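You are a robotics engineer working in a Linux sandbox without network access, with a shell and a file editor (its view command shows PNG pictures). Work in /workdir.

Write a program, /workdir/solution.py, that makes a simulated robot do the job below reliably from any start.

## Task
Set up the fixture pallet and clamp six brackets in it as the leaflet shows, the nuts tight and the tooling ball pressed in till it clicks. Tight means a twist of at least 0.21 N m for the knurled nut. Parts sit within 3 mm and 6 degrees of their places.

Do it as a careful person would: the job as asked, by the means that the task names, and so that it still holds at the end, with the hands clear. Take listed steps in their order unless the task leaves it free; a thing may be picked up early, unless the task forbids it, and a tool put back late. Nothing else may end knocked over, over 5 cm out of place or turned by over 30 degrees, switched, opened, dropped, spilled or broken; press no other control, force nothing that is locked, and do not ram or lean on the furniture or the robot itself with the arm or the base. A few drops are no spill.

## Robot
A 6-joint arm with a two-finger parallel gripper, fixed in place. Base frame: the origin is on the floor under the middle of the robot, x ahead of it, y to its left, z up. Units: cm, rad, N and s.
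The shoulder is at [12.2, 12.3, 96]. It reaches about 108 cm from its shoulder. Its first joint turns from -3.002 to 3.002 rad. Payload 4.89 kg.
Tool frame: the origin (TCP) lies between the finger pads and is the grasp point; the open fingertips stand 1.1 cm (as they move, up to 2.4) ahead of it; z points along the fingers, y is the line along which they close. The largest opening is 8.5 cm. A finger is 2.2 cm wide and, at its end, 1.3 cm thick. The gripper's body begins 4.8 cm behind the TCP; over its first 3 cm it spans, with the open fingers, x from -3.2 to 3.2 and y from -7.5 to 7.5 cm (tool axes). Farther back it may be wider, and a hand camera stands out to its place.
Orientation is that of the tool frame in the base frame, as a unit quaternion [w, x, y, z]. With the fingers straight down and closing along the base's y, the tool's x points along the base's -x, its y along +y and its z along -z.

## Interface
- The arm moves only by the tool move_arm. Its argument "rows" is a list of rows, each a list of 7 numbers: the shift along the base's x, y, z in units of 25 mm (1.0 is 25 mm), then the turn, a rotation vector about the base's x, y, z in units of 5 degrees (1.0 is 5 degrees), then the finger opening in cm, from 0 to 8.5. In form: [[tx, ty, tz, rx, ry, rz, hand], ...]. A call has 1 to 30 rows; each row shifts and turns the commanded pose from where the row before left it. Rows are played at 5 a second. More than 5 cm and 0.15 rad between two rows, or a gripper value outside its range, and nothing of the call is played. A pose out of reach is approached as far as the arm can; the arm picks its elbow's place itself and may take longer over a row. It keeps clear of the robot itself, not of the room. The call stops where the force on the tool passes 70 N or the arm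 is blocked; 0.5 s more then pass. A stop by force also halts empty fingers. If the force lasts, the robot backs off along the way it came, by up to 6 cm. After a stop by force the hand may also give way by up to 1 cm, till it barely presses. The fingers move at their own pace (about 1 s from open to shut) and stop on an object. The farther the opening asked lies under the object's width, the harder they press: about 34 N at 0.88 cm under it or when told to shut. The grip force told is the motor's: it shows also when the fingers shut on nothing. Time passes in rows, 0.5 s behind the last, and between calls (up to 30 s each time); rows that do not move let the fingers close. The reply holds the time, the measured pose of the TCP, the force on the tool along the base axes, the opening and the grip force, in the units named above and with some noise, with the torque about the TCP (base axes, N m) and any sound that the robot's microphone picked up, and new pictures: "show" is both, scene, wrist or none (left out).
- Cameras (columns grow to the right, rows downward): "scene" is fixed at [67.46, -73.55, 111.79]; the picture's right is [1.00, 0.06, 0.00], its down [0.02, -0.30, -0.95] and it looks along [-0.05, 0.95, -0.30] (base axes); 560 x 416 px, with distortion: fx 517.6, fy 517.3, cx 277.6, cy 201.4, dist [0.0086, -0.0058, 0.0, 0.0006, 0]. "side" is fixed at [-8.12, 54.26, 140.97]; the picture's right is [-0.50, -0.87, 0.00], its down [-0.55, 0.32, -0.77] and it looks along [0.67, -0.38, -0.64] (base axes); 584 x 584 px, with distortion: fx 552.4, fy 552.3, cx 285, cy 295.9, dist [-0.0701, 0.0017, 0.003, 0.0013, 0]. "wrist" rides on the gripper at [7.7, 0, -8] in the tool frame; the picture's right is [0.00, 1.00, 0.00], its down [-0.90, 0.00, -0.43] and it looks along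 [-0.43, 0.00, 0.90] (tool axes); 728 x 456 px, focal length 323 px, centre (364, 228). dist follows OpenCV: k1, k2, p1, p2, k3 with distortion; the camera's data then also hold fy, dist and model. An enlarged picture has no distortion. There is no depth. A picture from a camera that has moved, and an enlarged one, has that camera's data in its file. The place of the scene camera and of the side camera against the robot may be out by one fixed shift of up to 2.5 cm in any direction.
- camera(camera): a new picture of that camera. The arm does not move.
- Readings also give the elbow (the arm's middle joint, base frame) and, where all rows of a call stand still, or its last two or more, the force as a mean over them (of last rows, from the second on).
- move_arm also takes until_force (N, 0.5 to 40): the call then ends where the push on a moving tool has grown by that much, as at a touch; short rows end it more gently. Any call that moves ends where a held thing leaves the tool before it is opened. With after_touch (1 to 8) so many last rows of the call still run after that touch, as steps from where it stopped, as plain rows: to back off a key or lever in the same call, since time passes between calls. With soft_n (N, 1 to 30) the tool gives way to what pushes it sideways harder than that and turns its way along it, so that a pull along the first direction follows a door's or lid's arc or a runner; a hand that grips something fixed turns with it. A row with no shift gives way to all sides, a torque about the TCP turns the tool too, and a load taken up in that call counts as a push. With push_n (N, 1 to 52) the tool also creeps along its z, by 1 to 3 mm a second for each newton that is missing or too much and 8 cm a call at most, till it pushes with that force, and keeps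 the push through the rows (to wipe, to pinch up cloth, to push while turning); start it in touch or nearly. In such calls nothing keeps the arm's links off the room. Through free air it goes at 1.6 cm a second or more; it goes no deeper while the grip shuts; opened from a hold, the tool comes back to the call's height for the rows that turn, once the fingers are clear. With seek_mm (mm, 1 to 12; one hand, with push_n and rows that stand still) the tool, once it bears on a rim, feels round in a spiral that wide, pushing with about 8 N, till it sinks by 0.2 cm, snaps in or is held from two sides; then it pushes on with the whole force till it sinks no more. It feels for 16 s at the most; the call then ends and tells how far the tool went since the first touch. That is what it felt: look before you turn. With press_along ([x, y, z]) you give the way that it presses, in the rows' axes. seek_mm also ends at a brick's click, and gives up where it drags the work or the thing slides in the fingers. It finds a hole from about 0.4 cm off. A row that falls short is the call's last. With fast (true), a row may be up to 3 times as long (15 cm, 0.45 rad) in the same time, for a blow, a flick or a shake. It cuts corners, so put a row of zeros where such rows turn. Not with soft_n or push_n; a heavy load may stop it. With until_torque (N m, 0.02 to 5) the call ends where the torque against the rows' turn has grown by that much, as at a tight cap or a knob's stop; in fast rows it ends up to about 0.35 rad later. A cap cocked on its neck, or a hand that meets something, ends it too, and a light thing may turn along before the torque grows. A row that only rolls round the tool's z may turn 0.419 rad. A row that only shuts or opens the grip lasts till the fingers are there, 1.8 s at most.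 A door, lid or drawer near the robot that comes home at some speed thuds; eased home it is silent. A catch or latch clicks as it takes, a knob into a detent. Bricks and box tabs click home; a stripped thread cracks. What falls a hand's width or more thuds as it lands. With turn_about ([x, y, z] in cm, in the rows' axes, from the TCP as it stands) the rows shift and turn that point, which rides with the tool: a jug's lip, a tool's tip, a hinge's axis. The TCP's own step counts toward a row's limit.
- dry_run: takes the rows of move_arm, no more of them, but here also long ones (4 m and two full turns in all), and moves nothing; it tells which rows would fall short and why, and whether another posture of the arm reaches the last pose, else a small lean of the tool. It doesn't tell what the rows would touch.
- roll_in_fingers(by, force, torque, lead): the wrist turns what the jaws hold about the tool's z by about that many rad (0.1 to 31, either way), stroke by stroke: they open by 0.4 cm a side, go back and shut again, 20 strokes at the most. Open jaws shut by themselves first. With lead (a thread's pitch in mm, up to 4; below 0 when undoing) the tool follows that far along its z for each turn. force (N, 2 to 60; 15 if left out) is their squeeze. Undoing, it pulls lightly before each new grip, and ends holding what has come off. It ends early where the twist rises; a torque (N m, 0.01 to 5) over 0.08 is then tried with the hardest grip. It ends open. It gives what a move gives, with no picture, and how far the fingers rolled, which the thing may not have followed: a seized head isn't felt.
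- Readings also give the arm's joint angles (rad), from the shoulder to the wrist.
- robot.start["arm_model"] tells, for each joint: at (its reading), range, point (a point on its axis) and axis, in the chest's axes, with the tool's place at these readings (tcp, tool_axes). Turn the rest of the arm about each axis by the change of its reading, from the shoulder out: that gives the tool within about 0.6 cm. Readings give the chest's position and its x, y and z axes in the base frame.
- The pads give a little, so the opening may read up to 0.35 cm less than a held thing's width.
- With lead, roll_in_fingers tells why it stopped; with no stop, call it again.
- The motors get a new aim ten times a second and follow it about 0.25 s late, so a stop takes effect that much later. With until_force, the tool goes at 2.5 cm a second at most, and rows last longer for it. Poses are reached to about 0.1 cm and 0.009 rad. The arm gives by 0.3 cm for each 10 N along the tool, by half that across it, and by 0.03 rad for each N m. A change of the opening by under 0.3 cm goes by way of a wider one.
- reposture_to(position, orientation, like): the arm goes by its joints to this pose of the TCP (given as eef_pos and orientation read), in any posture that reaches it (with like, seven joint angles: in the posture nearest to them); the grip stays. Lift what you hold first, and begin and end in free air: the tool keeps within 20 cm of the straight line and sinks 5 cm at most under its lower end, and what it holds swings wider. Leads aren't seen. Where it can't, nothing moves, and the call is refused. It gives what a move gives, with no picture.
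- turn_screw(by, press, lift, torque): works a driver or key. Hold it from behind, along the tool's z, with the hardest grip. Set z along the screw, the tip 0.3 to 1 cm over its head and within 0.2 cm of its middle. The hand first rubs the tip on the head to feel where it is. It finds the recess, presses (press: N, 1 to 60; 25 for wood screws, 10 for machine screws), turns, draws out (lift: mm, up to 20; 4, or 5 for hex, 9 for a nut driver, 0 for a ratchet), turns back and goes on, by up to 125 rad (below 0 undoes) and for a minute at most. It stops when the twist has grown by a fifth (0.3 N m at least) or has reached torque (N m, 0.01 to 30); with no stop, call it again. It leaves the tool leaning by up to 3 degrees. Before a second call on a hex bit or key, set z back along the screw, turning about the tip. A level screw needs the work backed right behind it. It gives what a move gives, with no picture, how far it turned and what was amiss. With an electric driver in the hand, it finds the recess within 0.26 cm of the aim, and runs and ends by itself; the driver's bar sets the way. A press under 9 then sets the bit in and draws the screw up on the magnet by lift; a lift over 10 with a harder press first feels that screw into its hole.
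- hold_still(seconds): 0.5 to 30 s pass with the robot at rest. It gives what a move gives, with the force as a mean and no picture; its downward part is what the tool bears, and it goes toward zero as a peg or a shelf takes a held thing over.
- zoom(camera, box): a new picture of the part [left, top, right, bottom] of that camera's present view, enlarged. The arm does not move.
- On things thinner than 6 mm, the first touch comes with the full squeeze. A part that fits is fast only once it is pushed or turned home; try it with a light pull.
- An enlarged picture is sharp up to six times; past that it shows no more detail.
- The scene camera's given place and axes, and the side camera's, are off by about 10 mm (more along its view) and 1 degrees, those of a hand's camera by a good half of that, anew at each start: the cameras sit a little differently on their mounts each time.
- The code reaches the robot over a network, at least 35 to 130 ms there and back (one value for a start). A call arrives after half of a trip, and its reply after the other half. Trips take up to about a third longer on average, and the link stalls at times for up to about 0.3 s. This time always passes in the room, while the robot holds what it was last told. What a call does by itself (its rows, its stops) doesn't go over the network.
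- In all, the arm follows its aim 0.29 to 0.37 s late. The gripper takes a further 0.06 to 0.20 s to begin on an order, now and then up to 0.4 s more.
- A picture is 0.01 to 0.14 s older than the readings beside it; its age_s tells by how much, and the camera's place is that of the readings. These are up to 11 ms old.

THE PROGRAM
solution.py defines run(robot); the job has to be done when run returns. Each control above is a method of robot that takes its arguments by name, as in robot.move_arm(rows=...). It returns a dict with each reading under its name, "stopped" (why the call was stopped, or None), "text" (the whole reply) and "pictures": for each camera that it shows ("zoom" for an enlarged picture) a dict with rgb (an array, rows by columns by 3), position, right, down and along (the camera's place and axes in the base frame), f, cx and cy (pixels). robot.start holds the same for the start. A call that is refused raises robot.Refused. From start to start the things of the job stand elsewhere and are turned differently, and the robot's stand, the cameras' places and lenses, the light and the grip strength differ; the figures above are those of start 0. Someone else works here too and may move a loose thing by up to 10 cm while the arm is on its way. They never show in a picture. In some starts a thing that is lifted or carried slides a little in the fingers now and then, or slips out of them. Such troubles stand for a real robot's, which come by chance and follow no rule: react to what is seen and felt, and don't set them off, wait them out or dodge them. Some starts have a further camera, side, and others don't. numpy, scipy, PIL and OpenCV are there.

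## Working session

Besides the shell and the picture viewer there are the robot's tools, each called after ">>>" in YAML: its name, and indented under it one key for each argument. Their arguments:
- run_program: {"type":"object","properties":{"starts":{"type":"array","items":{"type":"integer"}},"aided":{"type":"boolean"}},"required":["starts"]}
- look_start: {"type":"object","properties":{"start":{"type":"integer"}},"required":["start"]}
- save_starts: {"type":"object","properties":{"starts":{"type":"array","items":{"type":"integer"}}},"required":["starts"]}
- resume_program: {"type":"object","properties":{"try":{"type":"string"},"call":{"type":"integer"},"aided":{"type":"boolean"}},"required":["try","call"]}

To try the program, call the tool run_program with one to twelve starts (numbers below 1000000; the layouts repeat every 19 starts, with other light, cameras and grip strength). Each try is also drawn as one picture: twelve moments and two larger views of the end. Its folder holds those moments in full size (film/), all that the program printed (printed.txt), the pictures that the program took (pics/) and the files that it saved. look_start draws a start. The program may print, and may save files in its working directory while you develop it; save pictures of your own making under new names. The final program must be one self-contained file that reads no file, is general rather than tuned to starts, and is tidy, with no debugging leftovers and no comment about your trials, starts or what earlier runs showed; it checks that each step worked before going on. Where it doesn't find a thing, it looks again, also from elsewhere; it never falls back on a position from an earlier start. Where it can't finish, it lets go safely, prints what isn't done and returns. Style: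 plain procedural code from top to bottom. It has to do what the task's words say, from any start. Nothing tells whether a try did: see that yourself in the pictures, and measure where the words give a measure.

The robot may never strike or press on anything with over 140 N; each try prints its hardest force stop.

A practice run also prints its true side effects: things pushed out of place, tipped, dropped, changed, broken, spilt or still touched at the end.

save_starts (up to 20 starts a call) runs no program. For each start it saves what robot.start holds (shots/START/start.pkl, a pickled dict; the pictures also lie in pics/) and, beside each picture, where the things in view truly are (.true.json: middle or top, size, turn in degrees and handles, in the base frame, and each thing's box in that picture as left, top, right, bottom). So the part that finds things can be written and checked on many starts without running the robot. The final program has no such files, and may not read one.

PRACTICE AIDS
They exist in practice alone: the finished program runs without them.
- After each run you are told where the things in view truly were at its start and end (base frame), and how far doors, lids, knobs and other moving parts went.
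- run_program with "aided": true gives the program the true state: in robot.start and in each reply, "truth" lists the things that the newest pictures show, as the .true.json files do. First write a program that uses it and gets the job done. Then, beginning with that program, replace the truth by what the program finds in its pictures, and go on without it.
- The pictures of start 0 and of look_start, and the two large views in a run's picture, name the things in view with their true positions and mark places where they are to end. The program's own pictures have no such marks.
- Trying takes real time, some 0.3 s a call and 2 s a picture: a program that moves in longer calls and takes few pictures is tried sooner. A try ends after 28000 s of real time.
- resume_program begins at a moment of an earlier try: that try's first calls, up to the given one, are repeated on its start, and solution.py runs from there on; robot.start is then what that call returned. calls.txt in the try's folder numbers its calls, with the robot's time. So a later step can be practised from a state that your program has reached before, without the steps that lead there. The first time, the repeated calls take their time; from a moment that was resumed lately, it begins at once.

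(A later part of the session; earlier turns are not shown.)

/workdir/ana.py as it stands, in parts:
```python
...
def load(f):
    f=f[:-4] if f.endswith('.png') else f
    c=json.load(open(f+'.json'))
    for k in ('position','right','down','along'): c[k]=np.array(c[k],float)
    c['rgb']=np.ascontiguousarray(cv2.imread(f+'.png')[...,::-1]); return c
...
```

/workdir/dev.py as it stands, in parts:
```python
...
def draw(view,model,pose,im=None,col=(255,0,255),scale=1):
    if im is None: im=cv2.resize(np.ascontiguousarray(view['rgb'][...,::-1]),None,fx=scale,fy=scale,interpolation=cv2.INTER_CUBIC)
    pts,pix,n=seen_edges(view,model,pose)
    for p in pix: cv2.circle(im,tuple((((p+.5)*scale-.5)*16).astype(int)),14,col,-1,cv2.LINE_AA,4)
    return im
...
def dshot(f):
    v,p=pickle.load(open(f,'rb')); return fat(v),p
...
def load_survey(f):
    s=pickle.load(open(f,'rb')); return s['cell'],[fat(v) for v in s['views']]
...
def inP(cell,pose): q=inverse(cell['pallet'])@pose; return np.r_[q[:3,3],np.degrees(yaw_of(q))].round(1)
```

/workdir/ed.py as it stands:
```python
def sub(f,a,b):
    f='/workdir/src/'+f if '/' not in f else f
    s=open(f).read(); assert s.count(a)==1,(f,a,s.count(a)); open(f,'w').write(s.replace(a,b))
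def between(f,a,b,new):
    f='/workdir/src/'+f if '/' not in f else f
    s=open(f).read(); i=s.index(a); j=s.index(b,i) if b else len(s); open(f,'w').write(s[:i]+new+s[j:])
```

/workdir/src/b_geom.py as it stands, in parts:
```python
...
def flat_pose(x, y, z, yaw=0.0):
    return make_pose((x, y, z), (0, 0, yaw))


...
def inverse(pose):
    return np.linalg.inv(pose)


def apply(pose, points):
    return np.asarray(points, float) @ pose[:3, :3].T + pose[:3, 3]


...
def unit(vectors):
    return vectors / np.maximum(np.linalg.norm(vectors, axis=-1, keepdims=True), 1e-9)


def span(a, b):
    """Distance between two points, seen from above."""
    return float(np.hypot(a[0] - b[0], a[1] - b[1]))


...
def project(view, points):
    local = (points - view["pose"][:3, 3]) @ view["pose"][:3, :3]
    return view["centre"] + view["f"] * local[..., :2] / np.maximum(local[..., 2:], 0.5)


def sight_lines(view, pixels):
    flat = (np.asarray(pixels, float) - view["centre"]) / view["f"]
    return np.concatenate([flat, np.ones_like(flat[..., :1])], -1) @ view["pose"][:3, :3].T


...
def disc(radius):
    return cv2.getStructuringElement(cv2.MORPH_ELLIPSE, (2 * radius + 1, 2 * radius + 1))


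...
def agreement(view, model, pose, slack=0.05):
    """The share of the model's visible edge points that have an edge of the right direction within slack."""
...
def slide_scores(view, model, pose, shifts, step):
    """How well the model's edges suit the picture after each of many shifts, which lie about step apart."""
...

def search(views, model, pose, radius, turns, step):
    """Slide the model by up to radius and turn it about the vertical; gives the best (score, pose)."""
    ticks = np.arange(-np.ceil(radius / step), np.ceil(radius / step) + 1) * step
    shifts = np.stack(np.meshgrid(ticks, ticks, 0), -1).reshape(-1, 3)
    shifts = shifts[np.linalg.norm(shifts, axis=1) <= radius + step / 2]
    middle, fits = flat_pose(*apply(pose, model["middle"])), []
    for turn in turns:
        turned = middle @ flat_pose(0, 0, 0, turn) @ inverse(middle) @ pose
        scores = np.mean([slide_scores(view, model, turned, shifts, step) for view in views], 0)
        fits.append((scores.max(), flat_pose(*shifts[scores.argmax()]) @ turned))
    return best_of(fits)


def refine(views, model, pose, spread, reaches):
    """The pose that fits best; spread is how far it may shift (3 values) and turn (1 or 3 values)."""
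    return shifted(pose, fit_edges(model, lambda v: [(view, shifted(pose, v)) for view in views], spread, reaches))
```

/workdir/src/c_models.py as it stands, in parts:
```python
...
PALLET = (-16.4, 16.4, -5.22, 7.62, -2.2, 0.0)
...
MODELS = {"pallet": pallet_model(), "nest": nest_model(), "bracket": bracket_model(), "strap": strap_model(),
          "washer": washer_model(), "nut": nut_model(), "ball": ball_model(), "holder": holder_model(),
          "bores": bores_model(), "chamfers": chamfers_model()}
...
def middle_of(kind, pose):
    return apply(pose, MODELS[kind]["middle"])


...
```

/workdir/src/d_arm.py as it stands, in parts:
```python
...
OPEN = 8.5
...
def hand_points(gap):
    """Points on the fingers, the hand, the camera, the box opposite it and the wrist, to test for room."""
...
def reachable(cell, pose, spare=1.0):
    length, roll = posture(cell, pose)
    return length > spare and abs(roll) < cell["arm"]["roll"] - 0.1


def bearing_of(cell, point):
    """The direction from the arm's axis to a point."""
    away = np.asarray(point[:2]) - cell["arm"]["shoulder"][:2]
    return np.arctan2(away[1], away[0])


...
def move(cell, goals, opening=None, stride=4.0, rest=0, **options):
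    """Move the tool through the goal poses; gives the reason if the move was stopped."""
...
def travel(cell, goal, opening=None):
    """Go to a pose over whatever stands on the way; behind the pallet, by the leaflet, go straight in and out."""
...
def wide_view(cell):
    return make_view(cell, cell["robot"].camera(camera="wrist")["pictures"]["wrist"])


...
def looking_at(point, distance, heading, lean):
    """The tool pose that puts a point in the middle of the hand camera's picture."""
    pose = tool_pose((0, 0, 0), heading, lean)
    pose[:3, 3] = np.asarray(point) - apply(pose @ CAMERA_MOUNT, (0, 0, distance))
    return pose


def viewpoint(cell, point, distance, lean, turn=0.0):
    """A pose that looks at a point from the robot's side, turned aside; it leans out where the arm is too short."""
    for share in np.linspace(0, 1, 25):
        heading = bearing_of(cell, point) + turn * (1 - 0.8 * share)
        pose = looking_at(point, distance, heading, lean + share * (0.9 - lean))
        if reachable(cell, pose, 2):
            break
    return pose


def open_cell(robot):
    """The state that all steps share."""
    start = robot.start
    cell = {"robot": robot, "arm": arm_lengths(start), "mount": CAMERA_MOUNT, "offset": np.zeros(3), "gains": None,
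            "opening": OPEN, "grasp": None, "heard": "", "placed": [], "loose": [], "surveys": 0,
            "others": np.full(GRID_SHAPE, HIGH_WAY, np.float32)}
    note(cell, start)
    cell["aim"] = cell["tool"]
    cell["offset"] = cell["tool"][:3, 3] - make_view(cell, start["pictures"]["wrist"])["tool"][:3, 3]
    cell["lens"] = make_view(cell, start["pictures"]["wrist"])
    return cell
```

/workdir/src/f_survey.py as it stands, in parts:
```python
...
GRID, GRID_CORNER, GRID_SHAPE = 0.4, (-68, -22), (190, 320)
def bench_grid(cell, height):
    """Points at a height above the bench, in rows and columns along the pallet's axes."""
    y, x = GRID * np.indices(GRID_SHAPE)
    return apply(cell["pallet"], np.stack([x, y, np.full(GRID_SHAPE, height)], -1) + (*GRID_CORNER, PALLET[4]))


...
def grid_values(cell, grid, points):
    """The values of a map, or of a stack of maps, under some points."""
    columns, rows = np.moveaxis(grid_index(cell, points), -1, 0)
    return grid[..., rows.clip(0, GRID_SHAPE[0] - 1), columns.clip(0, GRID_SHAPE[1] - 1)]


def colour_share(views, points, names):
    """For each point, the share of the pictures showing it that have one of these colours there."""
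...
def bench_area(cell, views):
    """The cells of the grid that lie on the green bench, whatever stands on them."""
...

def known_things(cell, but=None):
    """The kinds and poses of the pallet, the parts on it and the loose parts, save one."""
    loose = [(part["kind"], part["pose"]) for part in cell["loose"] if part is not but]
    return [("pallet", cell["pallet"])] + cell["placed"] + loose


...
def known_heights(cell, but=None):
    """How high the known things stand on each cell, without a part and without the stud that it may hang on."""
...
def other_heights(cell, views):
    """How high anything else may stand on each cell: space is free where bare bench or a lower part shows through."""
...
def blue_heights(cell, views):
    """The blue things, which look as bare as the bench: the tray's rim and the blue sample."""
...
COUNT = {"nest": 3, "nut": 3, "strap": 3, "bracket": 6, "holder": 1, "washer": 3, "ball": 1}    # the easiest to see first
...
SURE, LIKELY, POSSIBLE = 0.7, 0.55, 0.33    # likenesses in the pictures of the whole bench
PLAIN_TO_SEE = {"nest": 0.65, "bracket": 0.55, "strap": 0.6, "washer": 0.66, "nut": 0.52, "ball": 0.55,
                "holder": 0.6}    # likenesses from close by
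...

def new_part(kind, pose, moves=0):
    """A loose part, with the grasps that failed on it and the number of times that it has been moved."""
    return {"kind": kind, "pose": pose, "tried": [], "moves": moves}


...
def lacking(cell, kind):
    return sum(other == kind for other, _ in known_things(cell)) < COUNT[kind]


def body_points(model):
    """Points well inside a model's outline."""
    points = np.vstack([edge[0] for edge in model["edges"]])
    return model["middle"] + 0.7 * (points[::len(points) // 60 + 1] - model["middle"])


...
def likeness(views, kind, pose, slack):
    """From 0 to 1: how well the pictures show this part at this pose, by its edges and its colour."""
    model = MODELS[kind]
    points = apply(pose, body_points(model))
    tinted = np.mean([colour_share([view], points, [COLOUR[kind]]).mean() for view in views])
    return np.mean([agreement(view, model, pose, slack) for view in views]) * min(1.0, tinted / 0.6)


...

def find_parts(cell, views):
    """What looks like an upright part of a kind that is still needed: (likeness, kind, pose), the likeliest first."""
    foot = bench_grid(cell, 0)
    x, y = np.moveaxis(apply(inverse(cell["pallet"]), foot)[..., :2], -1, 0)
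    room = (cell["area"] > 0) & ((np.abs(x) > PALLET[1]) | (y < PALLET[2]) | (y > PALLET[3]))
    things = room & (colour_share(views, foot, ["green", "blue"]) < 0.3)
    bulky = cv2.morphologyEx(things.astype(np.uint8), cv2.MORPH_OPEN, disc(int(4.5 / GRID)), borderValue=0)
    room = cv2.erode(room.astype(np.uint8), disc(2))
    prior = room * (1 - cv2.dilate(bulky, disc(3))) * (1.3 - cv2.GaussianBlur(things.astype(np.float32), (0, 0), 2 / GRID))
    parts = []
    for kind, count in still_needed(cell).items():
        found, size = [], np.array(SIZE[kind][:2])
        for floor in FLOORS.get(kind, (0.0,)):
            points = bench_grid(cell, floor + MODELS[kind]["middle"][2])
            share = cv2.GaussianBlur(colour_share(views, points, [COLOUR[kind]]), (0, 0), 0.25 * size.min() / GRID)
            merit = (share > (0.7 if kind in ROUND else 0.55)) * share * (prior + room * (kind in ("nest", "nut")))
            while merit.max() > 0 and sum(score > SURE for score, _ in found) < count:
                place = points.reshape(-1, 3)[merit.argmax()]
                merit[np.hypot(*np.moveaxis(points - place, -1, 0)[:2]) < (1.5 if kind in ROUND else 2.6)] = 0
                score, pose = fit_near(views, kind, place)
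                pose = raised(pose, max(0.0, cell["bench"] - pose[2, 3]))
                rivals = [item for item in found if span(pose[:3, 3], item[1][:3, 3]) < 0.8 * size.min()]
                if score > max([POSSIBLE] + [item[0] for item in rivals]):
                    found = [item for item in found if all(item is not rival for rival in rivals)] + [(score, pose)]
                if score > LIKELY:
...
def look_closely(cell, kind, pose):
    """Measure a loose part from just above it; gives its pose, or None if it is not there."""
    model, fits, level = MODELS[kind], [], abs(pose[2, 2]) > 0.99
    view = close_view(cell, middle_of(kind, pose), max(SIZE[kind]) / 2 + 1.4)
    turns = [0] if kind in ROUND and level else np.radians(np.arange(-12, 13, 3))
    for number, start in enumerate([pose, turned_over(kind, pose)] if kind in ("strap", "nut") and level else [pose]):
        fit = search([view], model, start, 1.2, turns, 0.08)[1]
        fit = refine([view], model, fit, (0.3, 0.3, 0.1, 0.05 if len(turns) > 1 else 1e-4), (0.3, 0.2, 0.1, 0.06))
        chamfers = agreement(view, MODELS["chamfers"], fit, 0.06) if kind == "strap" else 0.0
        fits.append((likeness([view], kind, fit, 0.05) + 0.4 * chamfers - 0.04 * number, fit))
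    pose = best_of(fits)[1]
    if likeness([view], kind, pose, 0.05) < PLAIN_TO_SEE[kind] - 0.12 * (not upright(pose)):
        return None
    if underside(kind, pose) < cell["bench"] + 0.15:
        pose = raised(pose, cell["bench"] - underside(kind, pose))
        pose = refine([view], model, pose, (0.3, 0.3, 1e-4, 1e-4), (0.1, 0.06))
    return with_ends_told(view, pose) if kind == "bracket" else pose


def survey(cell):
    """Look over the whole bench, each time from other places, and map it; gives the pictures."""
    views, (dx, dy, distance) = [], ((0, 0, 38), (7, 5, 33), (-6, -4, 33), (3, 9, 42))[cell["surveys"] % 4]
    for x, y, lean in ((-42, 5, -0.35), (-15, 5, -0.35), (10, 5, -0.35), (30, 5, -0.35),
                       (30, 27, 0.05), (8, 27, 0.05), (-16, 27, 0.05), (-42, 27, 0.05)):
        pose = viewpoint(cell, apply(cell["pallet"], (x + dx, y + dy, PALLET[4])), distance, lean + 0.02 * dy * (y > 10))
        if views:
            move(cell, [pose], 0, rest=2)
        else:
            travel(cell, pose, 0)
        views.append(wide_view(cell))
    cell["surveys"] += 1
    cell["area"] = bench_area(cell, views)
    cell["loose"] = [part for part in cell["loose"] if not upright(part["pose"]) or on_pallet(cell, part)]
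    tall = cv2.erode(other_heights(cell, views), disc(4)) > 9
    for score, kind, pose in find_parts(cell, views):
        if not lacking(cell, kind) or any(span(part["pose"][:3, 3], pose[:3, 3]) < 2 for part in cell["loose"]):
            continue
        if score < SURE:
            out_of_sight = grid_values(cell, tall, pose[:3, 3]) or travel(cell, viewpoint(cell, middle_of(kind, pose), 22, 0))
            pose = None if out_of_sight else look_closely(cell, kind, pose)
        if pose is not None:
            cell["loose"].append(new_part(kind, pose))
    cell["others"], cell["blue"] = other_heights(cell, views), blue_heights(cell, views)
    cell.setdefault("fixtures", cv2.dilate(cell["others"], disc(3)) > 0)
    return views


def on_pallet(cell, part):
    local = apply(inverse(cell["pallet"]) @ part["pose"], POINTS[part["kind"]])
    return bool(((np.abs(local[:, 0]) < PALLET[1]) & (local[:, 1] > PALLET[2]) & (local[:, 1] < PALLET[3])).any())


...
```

```bash
cd /workdir; cat > t22.py <<'E'
from dev import *
import sys
for f in sys.argv[1:]:
    cell,views=load_survey(f); pts=[]
    s=cv2.SIFT_create(); F=[s.detectAndCompute(cv2.cvtColor(v['rgb'],cv2.COLOR_RGB2GRAY),v['clear'].astype(np.uint8)) for v in views]
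    for i,j in ((4,5),(5,6),(6,7),(1,6),(2,5),(1,2)):
        for m,n in cv2.BFMatcher().knnMatch(F[i][1],F[j][1],2):
            if m.distance>.7*n.distance: continue
            a=unit(sight_lines(views[i],F[i][0][m.queryIdx].pt)); b=unit(sight_lines(views[j],F[j][0][m.trainIdx].pt)); p,q=views[i]['pose'][:3,3],views[j]['pose'][:3,3]
            t=np.linalg.lstsq(np.stack([a,-b],1),q-p,rcond=None)[0]
            if np.linalg.norm(p+t[0]*a-q-t[1]*b)<.25 and t.min()>3: pts.append(apply(inverse(cell['pallet']),p+t[0]*a)+(0,0,2.2))
    pts=np.array(pts); L=pts[(pts[:,1]>26)&(pts[:,2]>1)&(abs(pts[:,0])<35)]
    A=np.c_[L[:,0],L[:,2],np.ones(len(L))]; w=np.ones(len(L))
    for _ in range(20): c=np.linalg.lstsq(A*w[:,None],L[:,1]*w,rcond=None)[0]; w=1/(1+(A@c-L[:,1])**2)
    print(f,len(L),'y = %.2f x + %.2f z + %.1f'%tuple(c),'z max',L[w>.5,2].max(),'x',L[w>.5,0].min(),L[w>.5,0].max())
    B=pts[(pts[:,0]<-48)&(pts[:,2]>4)&(pts[:,1]<35)]; print(' box',B.round(0)[:4].tolist())
E
python3 t22.py runs/018_start20/survey1.pkl runs/018_start22/survey1.pkl runs/018_start26/survey1.pkl runs/018_start30/survey1.pkl
```

```text
runs/018_start20/survey1.pkl 42 y = 0.10 x + 0.59 z + 32.1 z max 15.011480657816374 x -14.858096009496816 18.89254962623408
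 box []
runs/018_start22/survey1.pkl 36 y = -0.03 x + 0.50 z + 30.5 z max 11.309875967344365 x -21.845668458422324 12.562969544763174
 box []
runs/018_start26/survey1.pkl 68 y = -0.05 x + 0.57 z + 26.5 z max 19.194688833127127 x -30.802090762751227 5.3339849992510615
 box []
runs/018_start30/survey1.pkl 28 y = 0.08 x + 0.61 z + 34.2 z max 15.056847193927421 x -13.722037971334949 20.258433938845453
 box []
```

```bash
cd /workdir; for s in 22 23 36; do echo "## $s"; grep -n -B3 'descent stop' runs/019_start$s/log.txt | grep -v '^--' | sed 's/  */ /g; s/NOTE //' | cut -c1-150 | head -24; done
```

```text
## 22
131- 471 == strap [29.3 -5.1 -0.8 y1 t90] to [9.6 -0.0 3.8 y0] sim 880 real 1810
132- 474 look strap [29.3 -5.1 -0.8 y1 t90] 0.86 moved [ 0. -0.03 -0. 0.02] 
133- 474 grasp cost 18.59 fit 0 w 7.6 open 8.5 lean 10 posture [27.74 -1. ]
134: 477 descent stop [ 0.1 -0.22 0.47 -0.8 -0.31 -0.21] [-0.2, -0.5, 2.1] [-0.04, -0.05, -0.06] gap 8.51
135: 479 descent stop [ 0.02 -0.16 0.58 0.11 0.21 -0.27] [-0.2, 0.9, 2.0] [-0.09, -0.04, -0.02] gap 8.53
138- 481 == strap [29.3 -5.1 -0.8 y1 t90] to [9.6 -0.0 3.8 y0] sim 897 real 1827
139- 485 look strap [29.3 -5.1 -0.8 y1 t90] 0.89 moved [ 0.03 -0.02 0. 0.32] 
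140- 485 grasp cost 18.64 fit 0 w 7.6 open 8.5 lean -10 posture [27.68 2.13]
141: 488 descent stop [-0.01 0.03 0.47 -0.69 -0.41 0.09] [-0.5, 0.5, 1.5] [-0.04, -0.02, -0.01] gap 8.5
142: 490 descent stop [ 0.01 -0.2 0.51 -0.36 -0.26 -0.14] [-1.1, 0.4, 1.2] [-0.08, -0.03, -0.02] gap 8.5
145- 492 == strap [29.3 -5.1 -0.8 y1 t90] to [9.6 -0.0 3.8 y0] sim 916 real 1845
146- 496 look strap [29.3 -5.1 -0.8 y1 t90] 0.75 moved [-0.02 -0.02 0. -0.34] 
147- 496 grasp cost 19.00 fit 0 w 7.6 open 8.5 lean 0 posture [23.98 2.19]
148: 499 descent stop [ 0.12 -0.03 0.56 -0.51 -0.51 0.2 ] [0.1, -0.2, 0.6] [-0.02, -0.04, -0.02] gap 8.5
149: 501 descent stop [ 0.09 -0.09 0.56 -0.56 -0.41 0.16] [-0.3, 0.2, -0.2] [0.01, -0.07, -0.04] gap 8.5
152- 503 == strap [29.3 -5.1 -0.8 y1 t90] to [9.6 -0.0 3.8 y0] sim 931 real 1862
153- 507 look strap [29.2 -5.1 -0.8 y1 t90] 0.91 moved [-0.03 0.08 0. -0.04] 
154- 507 grasp cost 18.95 fit 0 w 7.6 open 8.5 lean -0 posture [24.01 -0.95]
155: 510 descent stop [ 0.17 -0.07 0.53 -0.85 -0.9 0.09] [-0.4, 0.8, 0.6] [-0.02, -0.04, -0.03] gap 8.5
156: 512 descent stop [ 0.1 -0.08 0.6 -0.43 -0.11 0.19] [0.4, 0.5, 0.3] [-0.01, 0.01, -0.03] gap 8.5
159- 514 == strap [29.2 -5.1 -0.8 y1 t90] to [9.6 -0.0 3.8 y0] sim 949 real 1882
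160- 518 look strap [29.3 -5.2 -0.8 y2 t90] 0.73 moved [-0.04 -0.06 0. 0.78] 
161- 518 grasp cost 19.80 fit 0 w 7.6 open 8.5 lean -30 posture [13.67 -0.75]
162: 521 descent stop [ 0.18 0.19 0.39 -0.31 -0.35 -0.18] [0.2, 0.5, 0.1] [-0.03, 0.0, 0.0] gap 8.5
## 23
126- 456 == strap [36.5 1.8 -2.2 y46] to [9.6 0.0 3.8 y-0] sim 776 real 1353
127- 459 look strap [36.5 1.7 -2.2 y47] 0.94 moved [-0.08 -0.05 -0. 0.12] 
128- 459 grasp cost 1.78 fit 1 w 2.8 open 4.3 lean 0 posture [12.64 -0.07]
129: 462 descent stop [ 0.03 -0.01 0.51 0.12 -0.11 -0.21] [-0.3, -0.4, 0.8] [0.01, -0.03, -0.01] gap 4.31
130: 464 descent stop [-0.06 0.04 0.51 0.23 -0.11 0.25] [-0.6, 0.0, 0.0] [-0.02, -0.01, 0.0] gap 4.31
## 36
151- 583 == strap [19.8 -1.5 -1.0 y-123 t179] to [-0.0 0.0 3.8 y0] sim 1229 real 2738
152- 586 look strap [19.9 -1.6 -1.0 y-123 t179] 0.59 moved [-0.01 -0.03 -0. -0.01] 
153- 586 grasp cost 31.93 fit 0 w 7.6 open 8.5 lean 38 posture [28.01 -2.05]
154: 589 descent stop [ 0.09 -0.41 0.52 0.08 0.44 0.52] [-0.2, 0.5, 0.7] [-0.02, 0.05, 0.03] gap 8.52
155: 591 descent stop [ 0.07 -0.41 0.54 0.16 0.42 0.34] [0.6, -0.8, 1.3] [0.01, 0.07, 0.04] gap 8.52
158- 593 == strap [19.9 -1.6 -1.0 y-123 t179] to [-0.0 0.0 3.8 y0] sim 1257 real 2764
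159- 597 look strap [19.8 -1.5 -1.0 y-123 t179] 0.60 moved [-0. 0.02 0. 0. ] 
160- 597 grasp cost 35.67 fit 0 w 7.6 open 8.5 lean 38 posture [28.01 -2.05]
161: 600 descent stop [ 0.04 -0.45 0.59 -0.08 -0.04 -0.16] [-0.5, -0.3, 1.6] [-0.01, 0.02, 0.05] gap 8.52
162: 602 descent stop [ 0.08 -0.42 0.56 -0.2 0.43 0.18] [-2.1, -1.5, 1.1] [0.0, 0.09, 0.11] gap 8.52
170- 628 == strap [19.9 -1.5 -1.0 y57 t180] to [-0.0 0.0 3.8 y0] sim 1349 real 3042
171- 631 look strap [19.8 -1.5 -1.0 y57 t180] 0.74 moved [-0.03 0.02 0. -0.32] 
172- 631 grasp cost 31.69 fit 0 w 7.6 open 8.5 lean 38 posture [28.11 -2.05]
173: 634 descent stop [-0.1 -0.37 0.63 0.17 -0.19 0.04] [-0.2, -1.1, 1.8] [-0.03, 0.02, 0.02] gap 8.51
174: 636 descent stop [ 0.1 -0.42 0.63 0.29 0.19 -0.01] [-1.2, -2.9, 1.8] [-0.01, 0.12, 0.12] gap 8.51
177- 638 == strap [19.8 -1.5 -1.0 y57 t180] to [-0.0 0.0 3.8 y0] sim 1377 real 3068
178- 642 look strap [19.9 -1.6 -1.0 y57 t180] 0.73 moved [-0.03 -0.08 -0. 0.02] 
179- 642 grasp cost 35.96 fit 0 w 7.6 open 8.5 lean 38 posture [28.13 -2.05]
180: 645 descent stop [ 0.16 -0.39 0.57 0.12 0.66 0.07] [0.4, -0.8, 0.8] [0.02, 0.02, 0.01] gap 8.51
181: 647 descent stop [ 0.13 -0.4 0.62 0.28 -0.18 0.29] [0.6, -0.6, 1.5] [0.0, 0.07, 0.13] gap 8.52
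189- 673 == strap [19.8 -1.5 -1.0 y57 t180] to [-0.0 0.0 3.8 y0] sim 1470 real 3371
190- 676 look strap [19.8 -1.5 -1.0 y57 t180] 0.81 moved [-0.02 0.04 -0. -0.14] 
191- 676 grasp cost 31.67 fit 0 w 7.6 open 8.5 lean 38 posture [28.05 -2.05]
192: 678 descent stop [-0.07 -0.46 0.58 -0.08 -0.02 -0.06] [-0.3, -0.5, 0.5] [0.02, 0.03, 0.04] gap 8.52
```

```bash
cd /workdir; grep -n -A45 'SABOTAGE' runs/019_start19/log.txt | grep -i 'SABOT\|HUNT\|set_down\|grasp cost\|==' | sed 's/  */ /g' | cut -c1-130 | head -40; echo; grep 'SABOT\|HUNT\|set_down\|grasp cost' runs/019_start23/log.txt | sed 's/  */ /g' | cut -c1-110 | head -50
```

```text
20: 69 NOTE SABOTAGE drop at [-11.2 6.2 12.0 y-85 t173]
21- 80 HUNT nest r 12 0.85 [-9.9 11.6 -1.1 y14 t14]
22- 89 HUNT nest r 2 0.94 [-9.9 11.6 -1.1 y-166 t14]
23- 89 == nest [-9.9 11.6 -1.0 y-166 t14] to [-9.6 0.0 0.0 y0] sim 196 real 514
31- 113 == nest [15.0 21.2 -2.2 y162] to [0.0 -0.0 0.0 y0] sim 249 real 586
39- 138 == nest [0.5 15.8 -2.2 y-161] to [9.6 -0.0 0.0 y0] sim 288 real 644
50- 169 == bracket [-35.5 26.4 -2.2 y92] to [-12.0 0.0 0.8 y0] sim 330 real 712
52: 181 NOTE SABOTAGE drop at [-32.7 23.4 11.3 y-31 t168]
53- 192 HUNT bracket r 12 0.55 [-32.9 23.5 -1.0 y-68 t99]
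54- 202 HUNT bracket r 2 0.39 [-33.1 24.0 -1.1 y107 t80]
55- 202 == bracket [-27.6 21.2 -2.2 y173] to [-12.0 0.0 0.8 y0] sim 414 real 1046
60- 229 == bracket [-22.5 8.3 -1.9 y-157] to [-7.2 0.0 0.8 y0] sim 469 real 1112
68- 258 == bracket [-27.6 -2.7 -1.9 y154] to [-2.4 -0.0 0.8 y0] sim 511 real 1176
73- 280 == bracket [-43.1 -0.5 -2.2 y156] to [2.4 0.0 0.8 y0] sim 544 real 1224
75- 283 grasp cost 0.55 fit 1 w 5.8 open 7.3 lean 0 posture [49.04 -1.1 ]
79- 297 == bracket [-44.4 9.0 -2.2 y173] to [7.2 0.0 0.8 y0] sim 575 real 1264
81- 301 grasp cost 2.41 fit 0 w 5.8 open 7.3 lean 20 posture [42.82 -1.55]
82- 307 set_down at [-39.2 19.6 -2.2 y113] 5s
84- 315 == bracket [-39.2 19.6 -2.2 y113] to [7.2 0.0 0.8 y0] sim 614 real 1318

 178 NOTE SABOTAGE drop at [-11.2 4.2 12.6 y-39 t168]
 196 HUNT bracket r 12 0.63 [-4.3 6.6 1.4 y-90 t128]
 205 HUNT bracket r 2 0.78 [-4.3 6.6 1.4 y-90 t127]
 208 grasp cost 5.92 fit 0 w 6.6 open 8.1 lean -0 posture [23.58 -0.31]
 214 set_down at [-4.0 16.4 -0.9 y-90 t100] 23s
 245 grasp cost 0.65 fit 1 w 5.8 open 7.3 lean 0 posture [21.51 1.4 ]
 267 grasp cost 2.66 fit 0 w 0.8 open 2.3 lean 0 posture [27.34 -1.37]
 274 set_down at [-28.0 2.0 -2.2 y94] 5s
 306 grasp cost 7.32 fit 0 w 5.8 open 6.5 lean 20 posture [ 1.03 -2.17]
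 316 set_down at [-36.0 22.8 -2.2 y-81] 8s
 350 grasp cost 10.19 fit 0 w 5.8 open 7.3 lean -10 posture [ 6.79 -0.26]
 356 set_down at [-5.6 19.6 -0.9 y-180 t100] 12s
 368 grasp cost 7.03 fit 0 w 5.8 open 7.3 lean -57 posture [3.43 0.75]
 374 set_down at [-0.8 19.6 -2.2 y0] 10s
 459 grasp cost 1.78 fit 1 w 2.8 open 4.3 lean 0 posture [12.64 -0.07]
 470 grasp cost 2.90 fit 0 w 2.8 open 4.3 lean 0 posture [14.25 -0.07]
 475 set_down at [26.4 -2.8 -2.2 y47] 2s
 495 NOTE SABOTAGE drop at [16.4 -1.1 11.3 y-146 t134]
 513 HUNT strap r 12 0.16 [15.1 -1.5 -0.1 y-90 t179]
 557 HUNT strap r 12 0.02 [-66.0 37.9 -0.8 y-1 t175]
 566 HUNT strap r 12 0.01 [-72.5 19.9 1.8 y114 t130]
 606 HUNT strap r 12 0.02 [-73.6 20.8 -0.7 y-93 t62]
 615 HUNT strap r 12 0.03 [-60.7 27.7 1.2 y24 t137]
 654 HUNT strap r 12 0.02 [-66.0 37.7 -0.7 y4 t173]
 664 HUNT strap r 12 0.19 [-58.8 24.9 1.2 y87 t78]
 710 HUNT strap r 12 0.16 [-58.8 27.8 -0.9 y90 t25]
 719 HUNT strap r 12 0.01 [-65.3 34.9 0.3 y-157 t70]
 756 HUNT strap r 12 0.02 [-66.2 36.9 -0.5 y-180 t125]
 765 HUNT strap r 12 0.01 [-72.5 19.8 1.9 y114 t130]
```

```bash
cd /workdir; awk '$1>=315' runs/019_start19/log.txt | grep -i 'SABOT\|HUNT\|set_down\|grasp cost\|==\|NOT' | sed 's/  */ /g' | cut -c1-120 | head -24; ls runs/019_start19 | grep pkl | grep ^h; cat ed.py th.py
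```

```text
 315 == bracket [-39.2 19.6 -2.2 y113] to [7.2 0.0 0.8 y0] sim 614 real 1318
 367 look bracket NOT THERE [-59.7 12.8 -2.2 y89] 0.04 
 371 look washer NOT THERE [-22.8 30.8 -1.5 y45] 0.25 
 375 look washer NOT THERE [-49.0 1.8 -2.2 y45] 0.32 
 375 lacking ['bracket', 'washer'] NOTE
 386 HUNT bracket r 12 0.11 [-21.4 48.9 1.4 y-86 t147]
 395 HUNT bracket r 12 0.45 [-33.1 23.9 -1.1 y111 t80]
 405 HUNT bracket r 2 0.55 [-32.9 23.6 -1.0 y-71 t99]
 405 == bracket [-32.9 23.6 -0.9 y-71 t99] to [12.0 0.0 0.8 y0] sim 837 real 1929
 408 grasp cost 5.20 fit 0 w 5.8 open 7.3 lean -10 posture [19.87 -0.41]
 413 set_down at [-37.1 30.9 -0.9 y-71 t100] 7s
 421 == bracket [-37.1 30.9 -0.9 y-71 t100] to [12.0 0.0 0.8 y0] sim 883 real 1978
 425 grasp cost 10.19 fit 0 w 5.8 open 7.3 lean -10 posture [11.9 -0.36]
 430 set_down at [-37.1 32.5 -0.9 y-71 t100] 4s
 438 == bracket [-37.1 32.5 -0.9 y-71 t100] to [12.0 0.0 0.8 y0] sim 911 real 2010
 442 grasp cost 15.19 fit 0 w 5.8 open 7.3 lean -10 posture [10.56 -0.36]
 449 set_down at [-37.1 32.5 -0.9 y-70 t100] 15s
 457 == bracket [-37.1 32.5 -0.9 y-70 t100] to [12.0 0.0 0.8 y0] sim 942 real 2057
 461 grasp cost 20.19 fit 0 w 5.8 open 7.3 lean -10 posture [10.51 -0.36]
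 466 set_down at [-37.1 32.5 -0.9 y-71 t100] 18s
 474 == bracket [-37.1 32.5 -0.9 y-71 t100] to [12.0 0.0 0.8 y0] sim 970 real 2110
 478 grasp cost 25.19 fit 0 w 5.8 open 7.3 lean -10 posture [10.4 -0.36]
 483 set_down at [-37.1 32.5 -0.9 y-70 t100] 18s
 491 == bracket [-37.1 32.5 -0.9 y-70 t100] to [12.0 0.0 0.8 y0] sim 999 real 2160
h0089_nest.pkl
h0192_bracket.pkl
h0202_bracket.pkl
h0386_bracket.pkl
h0395_bracket.pkl
h0405_bracket.pkl
def sub(f,a,b):
    f='/workdir/src/'+f if '/' not in f else f
    s=open(f).read(); assert s.count(a)==1,(f,a,s.count(a)); open(f,'w').write(s.replace(a,b))
def between(f,a,b,new):
    f='/workdir/src/'+f if '/' not in f else f
    s=open(f).read(); i=s.index(a); j=s.index(b,i) if b else len(s); open(f,'w').write(s[:i]+new+s[j:])
# offline hunts: th.py out.png files...
import sys,time
from dev import *
from multiprocessing import Pool
cv2.setNumThreads(1)
def one(f):
    s=pickle.load(open(f,'rb')); cell=s['cell']; views=[fat(v) for v in s['views']]
    for v in views: v.pop('focus',None)
    place=np.array(s['place'] if 'place' in s else s['places'][0],float)
    if s['radius']>5: place[2]=cell['bench']+3
    t=time.time(); sc,p=fit_any_way_up(cell,views,s['kind'],place,s['radius'])
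    tl=lambda p:np.degrees(np.arccos(np.clip(p[2,2],-1,1)))
    print(f[9:-4],'r',s['radius'],'old %.2f t%.0f'%(s['result'][0],tl(s['result'][1])),'new %.2f t%.0f'%(sc,tl(p)),inP(cell,p),'%.0fs'%(time.time()-t),flush=True)
    v=views[1]; im=draw(v,MODELS[s['kind']],p); c=project(v,middle_of(s['kind'],p)).clip((130,130),(598,326)).astype(int)
    if s['radius']>5: im=im[c[1]-130:c[1]+130,c[0]-130:c[0]+130]
    else: im=cv2.resize(im[:,136:592],(260,260),interpolation=cv2.INTER_AREA)
    im=im.copy(); cv2.putText(im,'%s %.2f'%(f[14:-4],sc),(2,14),0,.45,(0,0,0),1); return im
ims=Pool(2).map(one,sys.argv[2:],1)
while len(ims)%6: ims.append(ims[0]*0)
cv2.imwrite(sys.argv[1],np.vstack([np.hstack(ims[i:i+6]) for i in range(0,len(ims),6)]))
```

```bash
cd /workdir; rm -rf src_v2; cp -r src src_v2; python3 - <<'E'
from ed import *
# A: viewpoints keep out of tall things
between('d_arm.py','def viewpoint(','def open_cell','''def viewpoint(cell, point, distance, lean, turn=0.0):
    """A pose that looks at a point from the robot's side, turned aside; it draws back for want of reach or room."""
    for share in np.linspace(0, 1, 25):
        heading = bearing_of(cell, point) + turn * (1 - share)
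        pose = looking_at(point, distance + 8 * share, heading, lean + share * (0.7 - lean))
        points = apply(pose, hand_points(OPEN))
        if reachable(cell, pose, 2) and (points[:, 2] - cell["bench"] > grid_values(cell, cell["others"], points)).all():
            break
    return pose


''')
sub('d_arm.py','"loose": [], "surveys": 0,','"loose": [], "surveys": 0, "hunts": [],')
sub('f_survey.py','def known_things(','''def open_bench(cell):
    """The cells of the bench that the hand can get at: within reach, and neither under nor behind anything tall."""
    foot, axis = bench_grid(cell, 0), cell["arm"]["shoulder"]
    tall = cv2.morphologyEx((cell["others"] > 9).astype(np.uint8), cv2.MORPH_OPEN, disc(4))
    screened = np.any([grid_values(cell, tall, axis + share * (foot - axis)) for share in np.linspace(0.6, 1, 20)], 0)
    return cell["area"] * (~screened & (np.hypot(*np.moveaxis(foot - axis, -1, 0)[:2]) < 115))


def known_things(''')
sub('f_survey.py','''def new_part(kind, pose, moves=0):
    """A loose part, with the grasps that failed on it and the number of times that it has been moved."""
    return {"kind": kind, "pose": pose, "tried": [], "moves": moves}''','''def new_part(kind, pose, moves=0, sure=False):
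    """A loose part, the grasps that failed on it, how often it has been moved, and if it was just seen all round."""
    return {"kind": kind, "pose": pose, "tried": [], "moves": moves, "sure": sure}''')
sub('f_survey.py','''    return sum(other == kind for other, _ in known_things(cell)) < COUNT[kind]''','''    return max(0, COUNT[kind] - sum(other == kind for other, _ in known_things(cell)))''')
between('f_survey.py','def find_parts(','        found, size =','''def find_parts(cell, views):
    """What looks like an upright part of a kind that is lacking: (likeness, kind, pose), the likeliest first."""
    foot = bench_grid(cell, 0)
    room = cell["open"] * (known_heights(cell) == 0)
    things = room * (colour_share(views, foot, ["green", "blue"]) < 0.3)
    bulky = cv2.morphologyEx(things, cv2.MORPH_OPEN, disc(int(4.5 / GRID)), borderValue=0)
    room = cv2.erode(room, disc(1))
    prior = room * (1 - cv2.dilate(bulky, disc(3))) * (1.3 - cv2.GaussianBlur(things.astype(np.float32), (0, 0), 2 / GRID))
    parts = []
    for kind in COUNT:
''')
sub('f_survey.py','for score, _ in found) < count:','for score, _ in found) < lacking(cell, kind):')
between('f_survey.py','def survey(','def on_pallet','''def survey(cell):
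    """Look over the whole bench, each time from other places, map it and note the parts found; gives the pictures."""
    views, rounds = [], ((0, 0, 38, 0), (7, 5, 33, 0.7), (-6, -4, 33, -0.7), (3, 9, 42, 0.3))
    dx, dy, distance, turn = rounds[cell["surveys"] % 4]
    for x, y, lean in ((-42, 5, -0.35), (-15, 5, -0.35), (10, 5, -0.35), (30, 5, -0.35),
                       (30, 27, 0.05), (8, 27, 0.05), (-16, 27, 0.05), (-42, 27, 0.05)):
        pose = viewpoint(cell, apply(cell["pallet"], (x + dx, y + dy, PALLET[4])), distance, lean + 0.02 * dy * (y > 10))
        if views:
            move(cell, [pose], 0, rest=2)
        else:
            travel(cell, pose, 0)
        views.append(wide_view(cell))
    cell["surveys"] += 1
    cell["area"] = bench_area(cell, views)
    cell["others"], cell["blue"] = other_heights(cell, views), blue_heights(cell, views)
    cell["open"] = open_bench(cell)
    for score, kind, pose in find_parts(cell, views):
        if not lacking(cell, kind) or any(span(part["pose"][:3, 3], pose[:3, 3]) < 2 for part in cell["loose"]):
            continue
        if score < SURE:
            stopped = travel(cell, viewpoint(cell, middle_of(kind, pose), 22, 0, turn))
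            pose = None if stopped else look_closely(cell, kind, pose)
        if pose is not None:
            cell["loose"].append(new_part(kind, pose))
    cell["others"] = other_heights(cell, views)
    cell.setdefault("fixtures", cv2.dilate(cell["others"], disc(3)) > 0)
    return views


''')
E
cat > t23.py <<'E'
# ball looks: true and false
from dev import *
fs=sorted(glob.glob('runs/01[89]*/d*_ball_look.pkl'))+sorted(glob.glob('runs/02*/d*_ball_look.pkl')); ims=[]
for f in fs:
    v,p=dshot(f); m=MODELS['ball']
    p=search([v],m,p,1.2,[0],.08)[1]; p=refine([v],m,p,(.3,.3,.1,1e-4),(.3,.2,.1,.06))
    a=agreement(v,m,p,.05); t=colour_share([v],apply(p,body_points(m)),['shiny']).mean()
    im=draw(v,m,p); c=project(v,middle_of('ball',p)).clip((150,150),(578,306)).astype(int); im=cv2.resize(im[c[1]-150:c[1]+150,c[0]-150:c[0]+150],(180,180),interpolation=cv2.INTER_AREA)
    cv2.putText(im,'%d %.2f %.2f'%(len(ims),a,t),(2,14),0,.5,(0,0,255),1); ims.append(im)
while len(ims)%8: ims.append(ims[0]*0)
cv2.imwrite('m.png',np.vstack([np.hstack(ims[i:i+8]) for i in range(0,len(ims),8)])); print(len(fs))
E
rm -f m.png; python3 t23.py
```

```text
124
```

View /workdir/m.png

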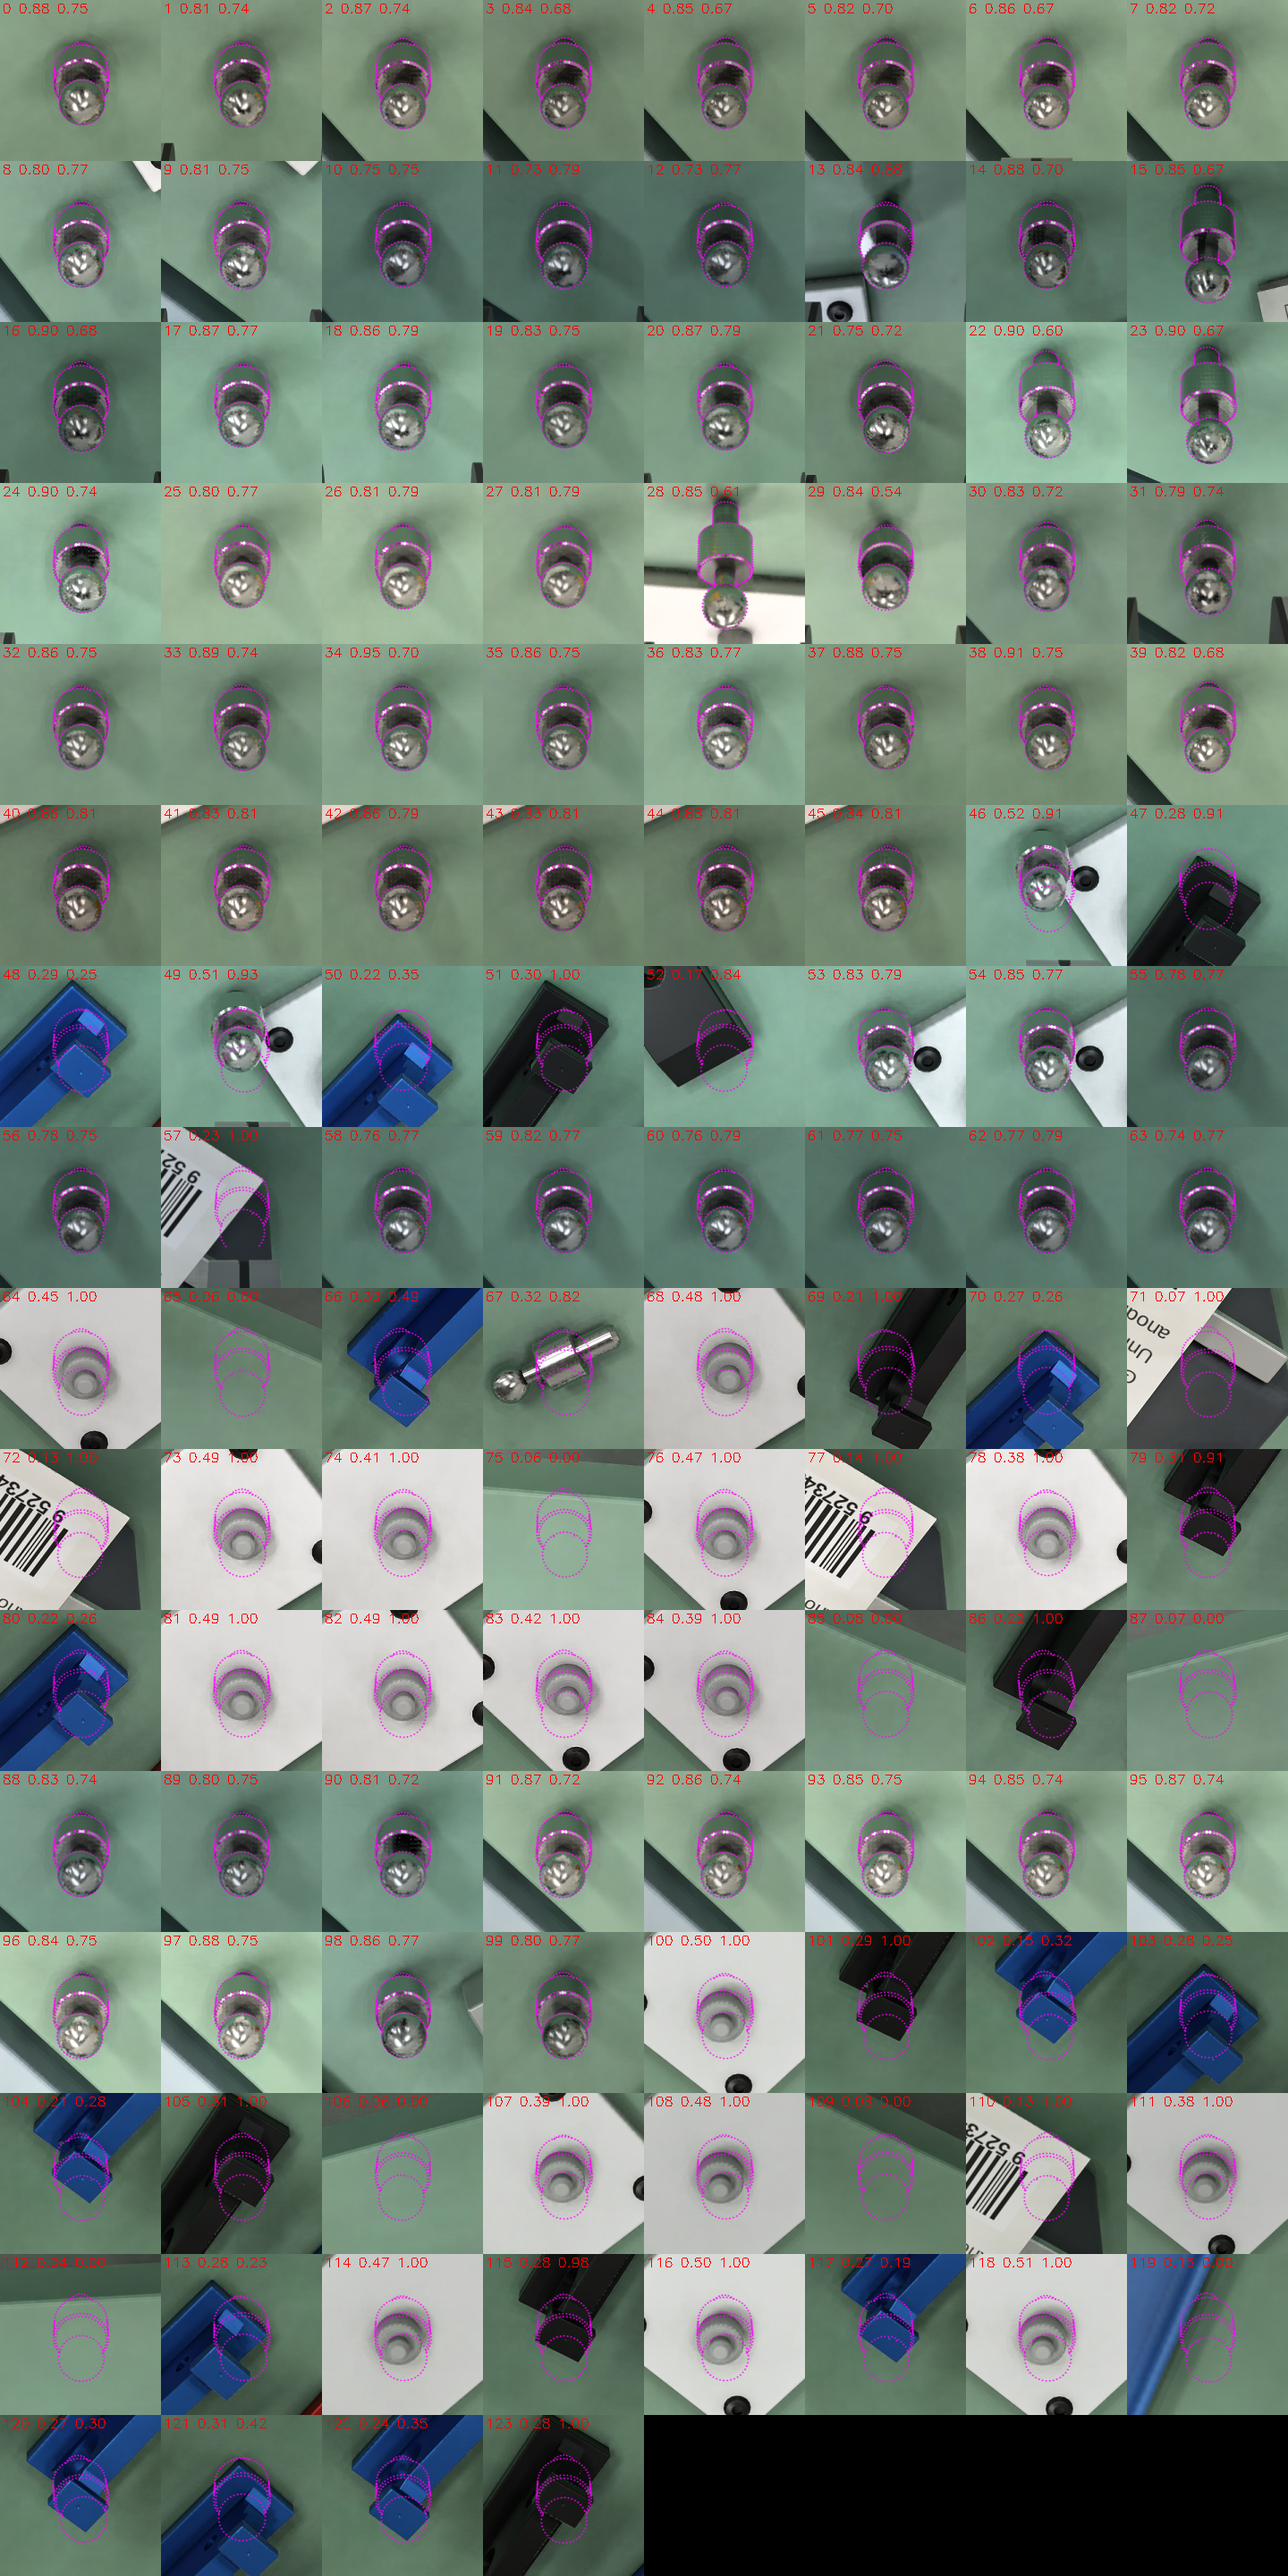

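```bash
cd /workdir; python3 - <<'E'
from ed import *
between('b_geom.py','def search(','def refine','''def peaks(views, model, pose, radius, turns, step, count):
    """Slide the model by up to radius and turn it about the vertical; gives the best few (score, pose), set apart."""
    ticks = np.arange(-np.ceil(radius / step), np.ceil(radius / step) + 1) * step
    shifts = np.stack(np.meshgrid(ticks, ticks, 0), -1).reshape(-1, 3)
    shifts = shifts[np.linalg.norm(shifts, axis=1) <= radius + step / 2]
    middle, fits = flat_pose(*apply(pose, model["middle"])), []
    poses = [middle @ flat_pose(0, 0, 0, turn) @ inverse(middle) @ pose for turn in turns]
    scores = np.array([np.mean([slide_scores(view, model, turned, shifts, step) for view in views], 0) for turned in poses])
    for _ in range(count):
        turn, shift = np.unravel_index(scores.argmax(), scores.shape)
        fits.append((scores[turn, shift], flat_pose(*shifts[shift]) @ poses[turn]))
        scores[:, np.linalg.norm(shifts - shifts[shift], axis=1) < 3.5 * step] = -1
    return fits


def search(views, model, pose, radius, turns, step):
    return peaks(views, model, pose, radius, turns, step, 1)[0]


''')
sub('f_survey.py','''        fit = search([view], model, start, 1.2, turns, 0.08)[1]
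        fit = refine([view], model, fit, (0.3, 0.3, 0.1, 0.05 if len(turns) > 1 else 1e-4), (0.3, 0.2, 0.1, 0.06))
        chamfers = agreement(view, MODELS["chamfers"], fit, 0.06) if kind == "strap" else 0.0
        fits.append((likeness([view], kind, fit, 0.05) + 0.4 * chamfers - 0.04 * number, fit))
''','''        for _, fit in peaks([view], model, start, 1.2, turns, 0.08, 3):
            fit = refine([view], model, fit, (0.3, 0.3, 0.1, 0.05 if len(turns) > 1 else 1e-4), (0.3, 0.2, 0.1, 0.06))
            chamfers = agreement(view, MODELS["chamfers"], fit, 0.06) if kind == "strap" else 0.0
            fits.append((likeness([view], kind, fit, 0.05) + 0.4 * chamfers - 0.04 * number, fit))
''')
sub('f_survey.py','"ball": 0.55,','"ball": 0.6,')
E
cat > t24.py <<'E'
from dev import *
for f in sorted(glob.glob('runs/01[89]*/h*.pkl')):
    s=pickle.load(open(f,'rb'))
    if 'result' not in s: continue
    c=s['cell']; r=s['result']; q=inP(c,r[1]); pl=apply(inverse(c['pallet']),np.array(s['place'] if 'place' in s else s['places'][0],float))
    if abs(pl[0])<45 and pl[1]<36 and r[0]<.55: print(f[5:-4].replace('_start','/'),s['radius'],'%.2f'%r[0],pl[:2].round(0),end=' | ')
E
python3 t24.py
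```

```text
018/20/h0455_washer 12 0.46 [28. 23.] | 018/20/h0477_washer 12 0.45 [28. 23.] | 018/20/h0534_washer 12 0.44 [28. 23.] | 018/20/h0592_washer 12 0.41 [27. 23.] | 018/20/h0614_washer 12 0.39 [28. 23.] | 018/20/h0658_washer 12 0.42 [27. 23.] | 018/22/h0226_bracket 12 0.50 [-14.  -9.] | 018/22/h0322_bracket 2 0.51 [-16.  33.] | 018/22/h0358_bracket 12 0.52 [-8. -8.] | 018/22/h0400_bracket 12 0.50 [-15.  32.] | 018/22/h0409_bracket 2 0.44 [-20.  32.] | 018/26/h0599_ball 12 0.46 [36. 13.] | 018/26/h0608_ball 2 0.43 [28. 22.] | 018/33/h0545_nut 12 0.34 [16. -7.] | 018/33/h0554_nut 2 0.39 [15. -7.] | 018/33/h0604_nut 12 0.42 [15. -7.] | 018/33/h0613_nut 2 0.42 [15. -7.] | 019/19/h0192_bracket 12 0.55 [-33.  23.] | 019/19/h0202_bracket 2 0.39 [-33.  25.] | 019/19/h0395_bracket 12 0.45 [-32.  27.] | 019/20/h0674_strap 2 0.12 [ 1. 13.] | 019/26/h0660_washer 12 0.33 [28.  8.] | 019/26/h0669_washer 2 0.23 [16.  7.] | 019/31/h0219_bracket 12 0.53 [-27.  -0.] | 019/31/h0609_strap 12 0.17 [-18.   4.] | 019/31/h0811_strap 12 0.17 [-18.   4.] | 019/35/h0629_washer 2 0.29 [26. 10.] | 
```

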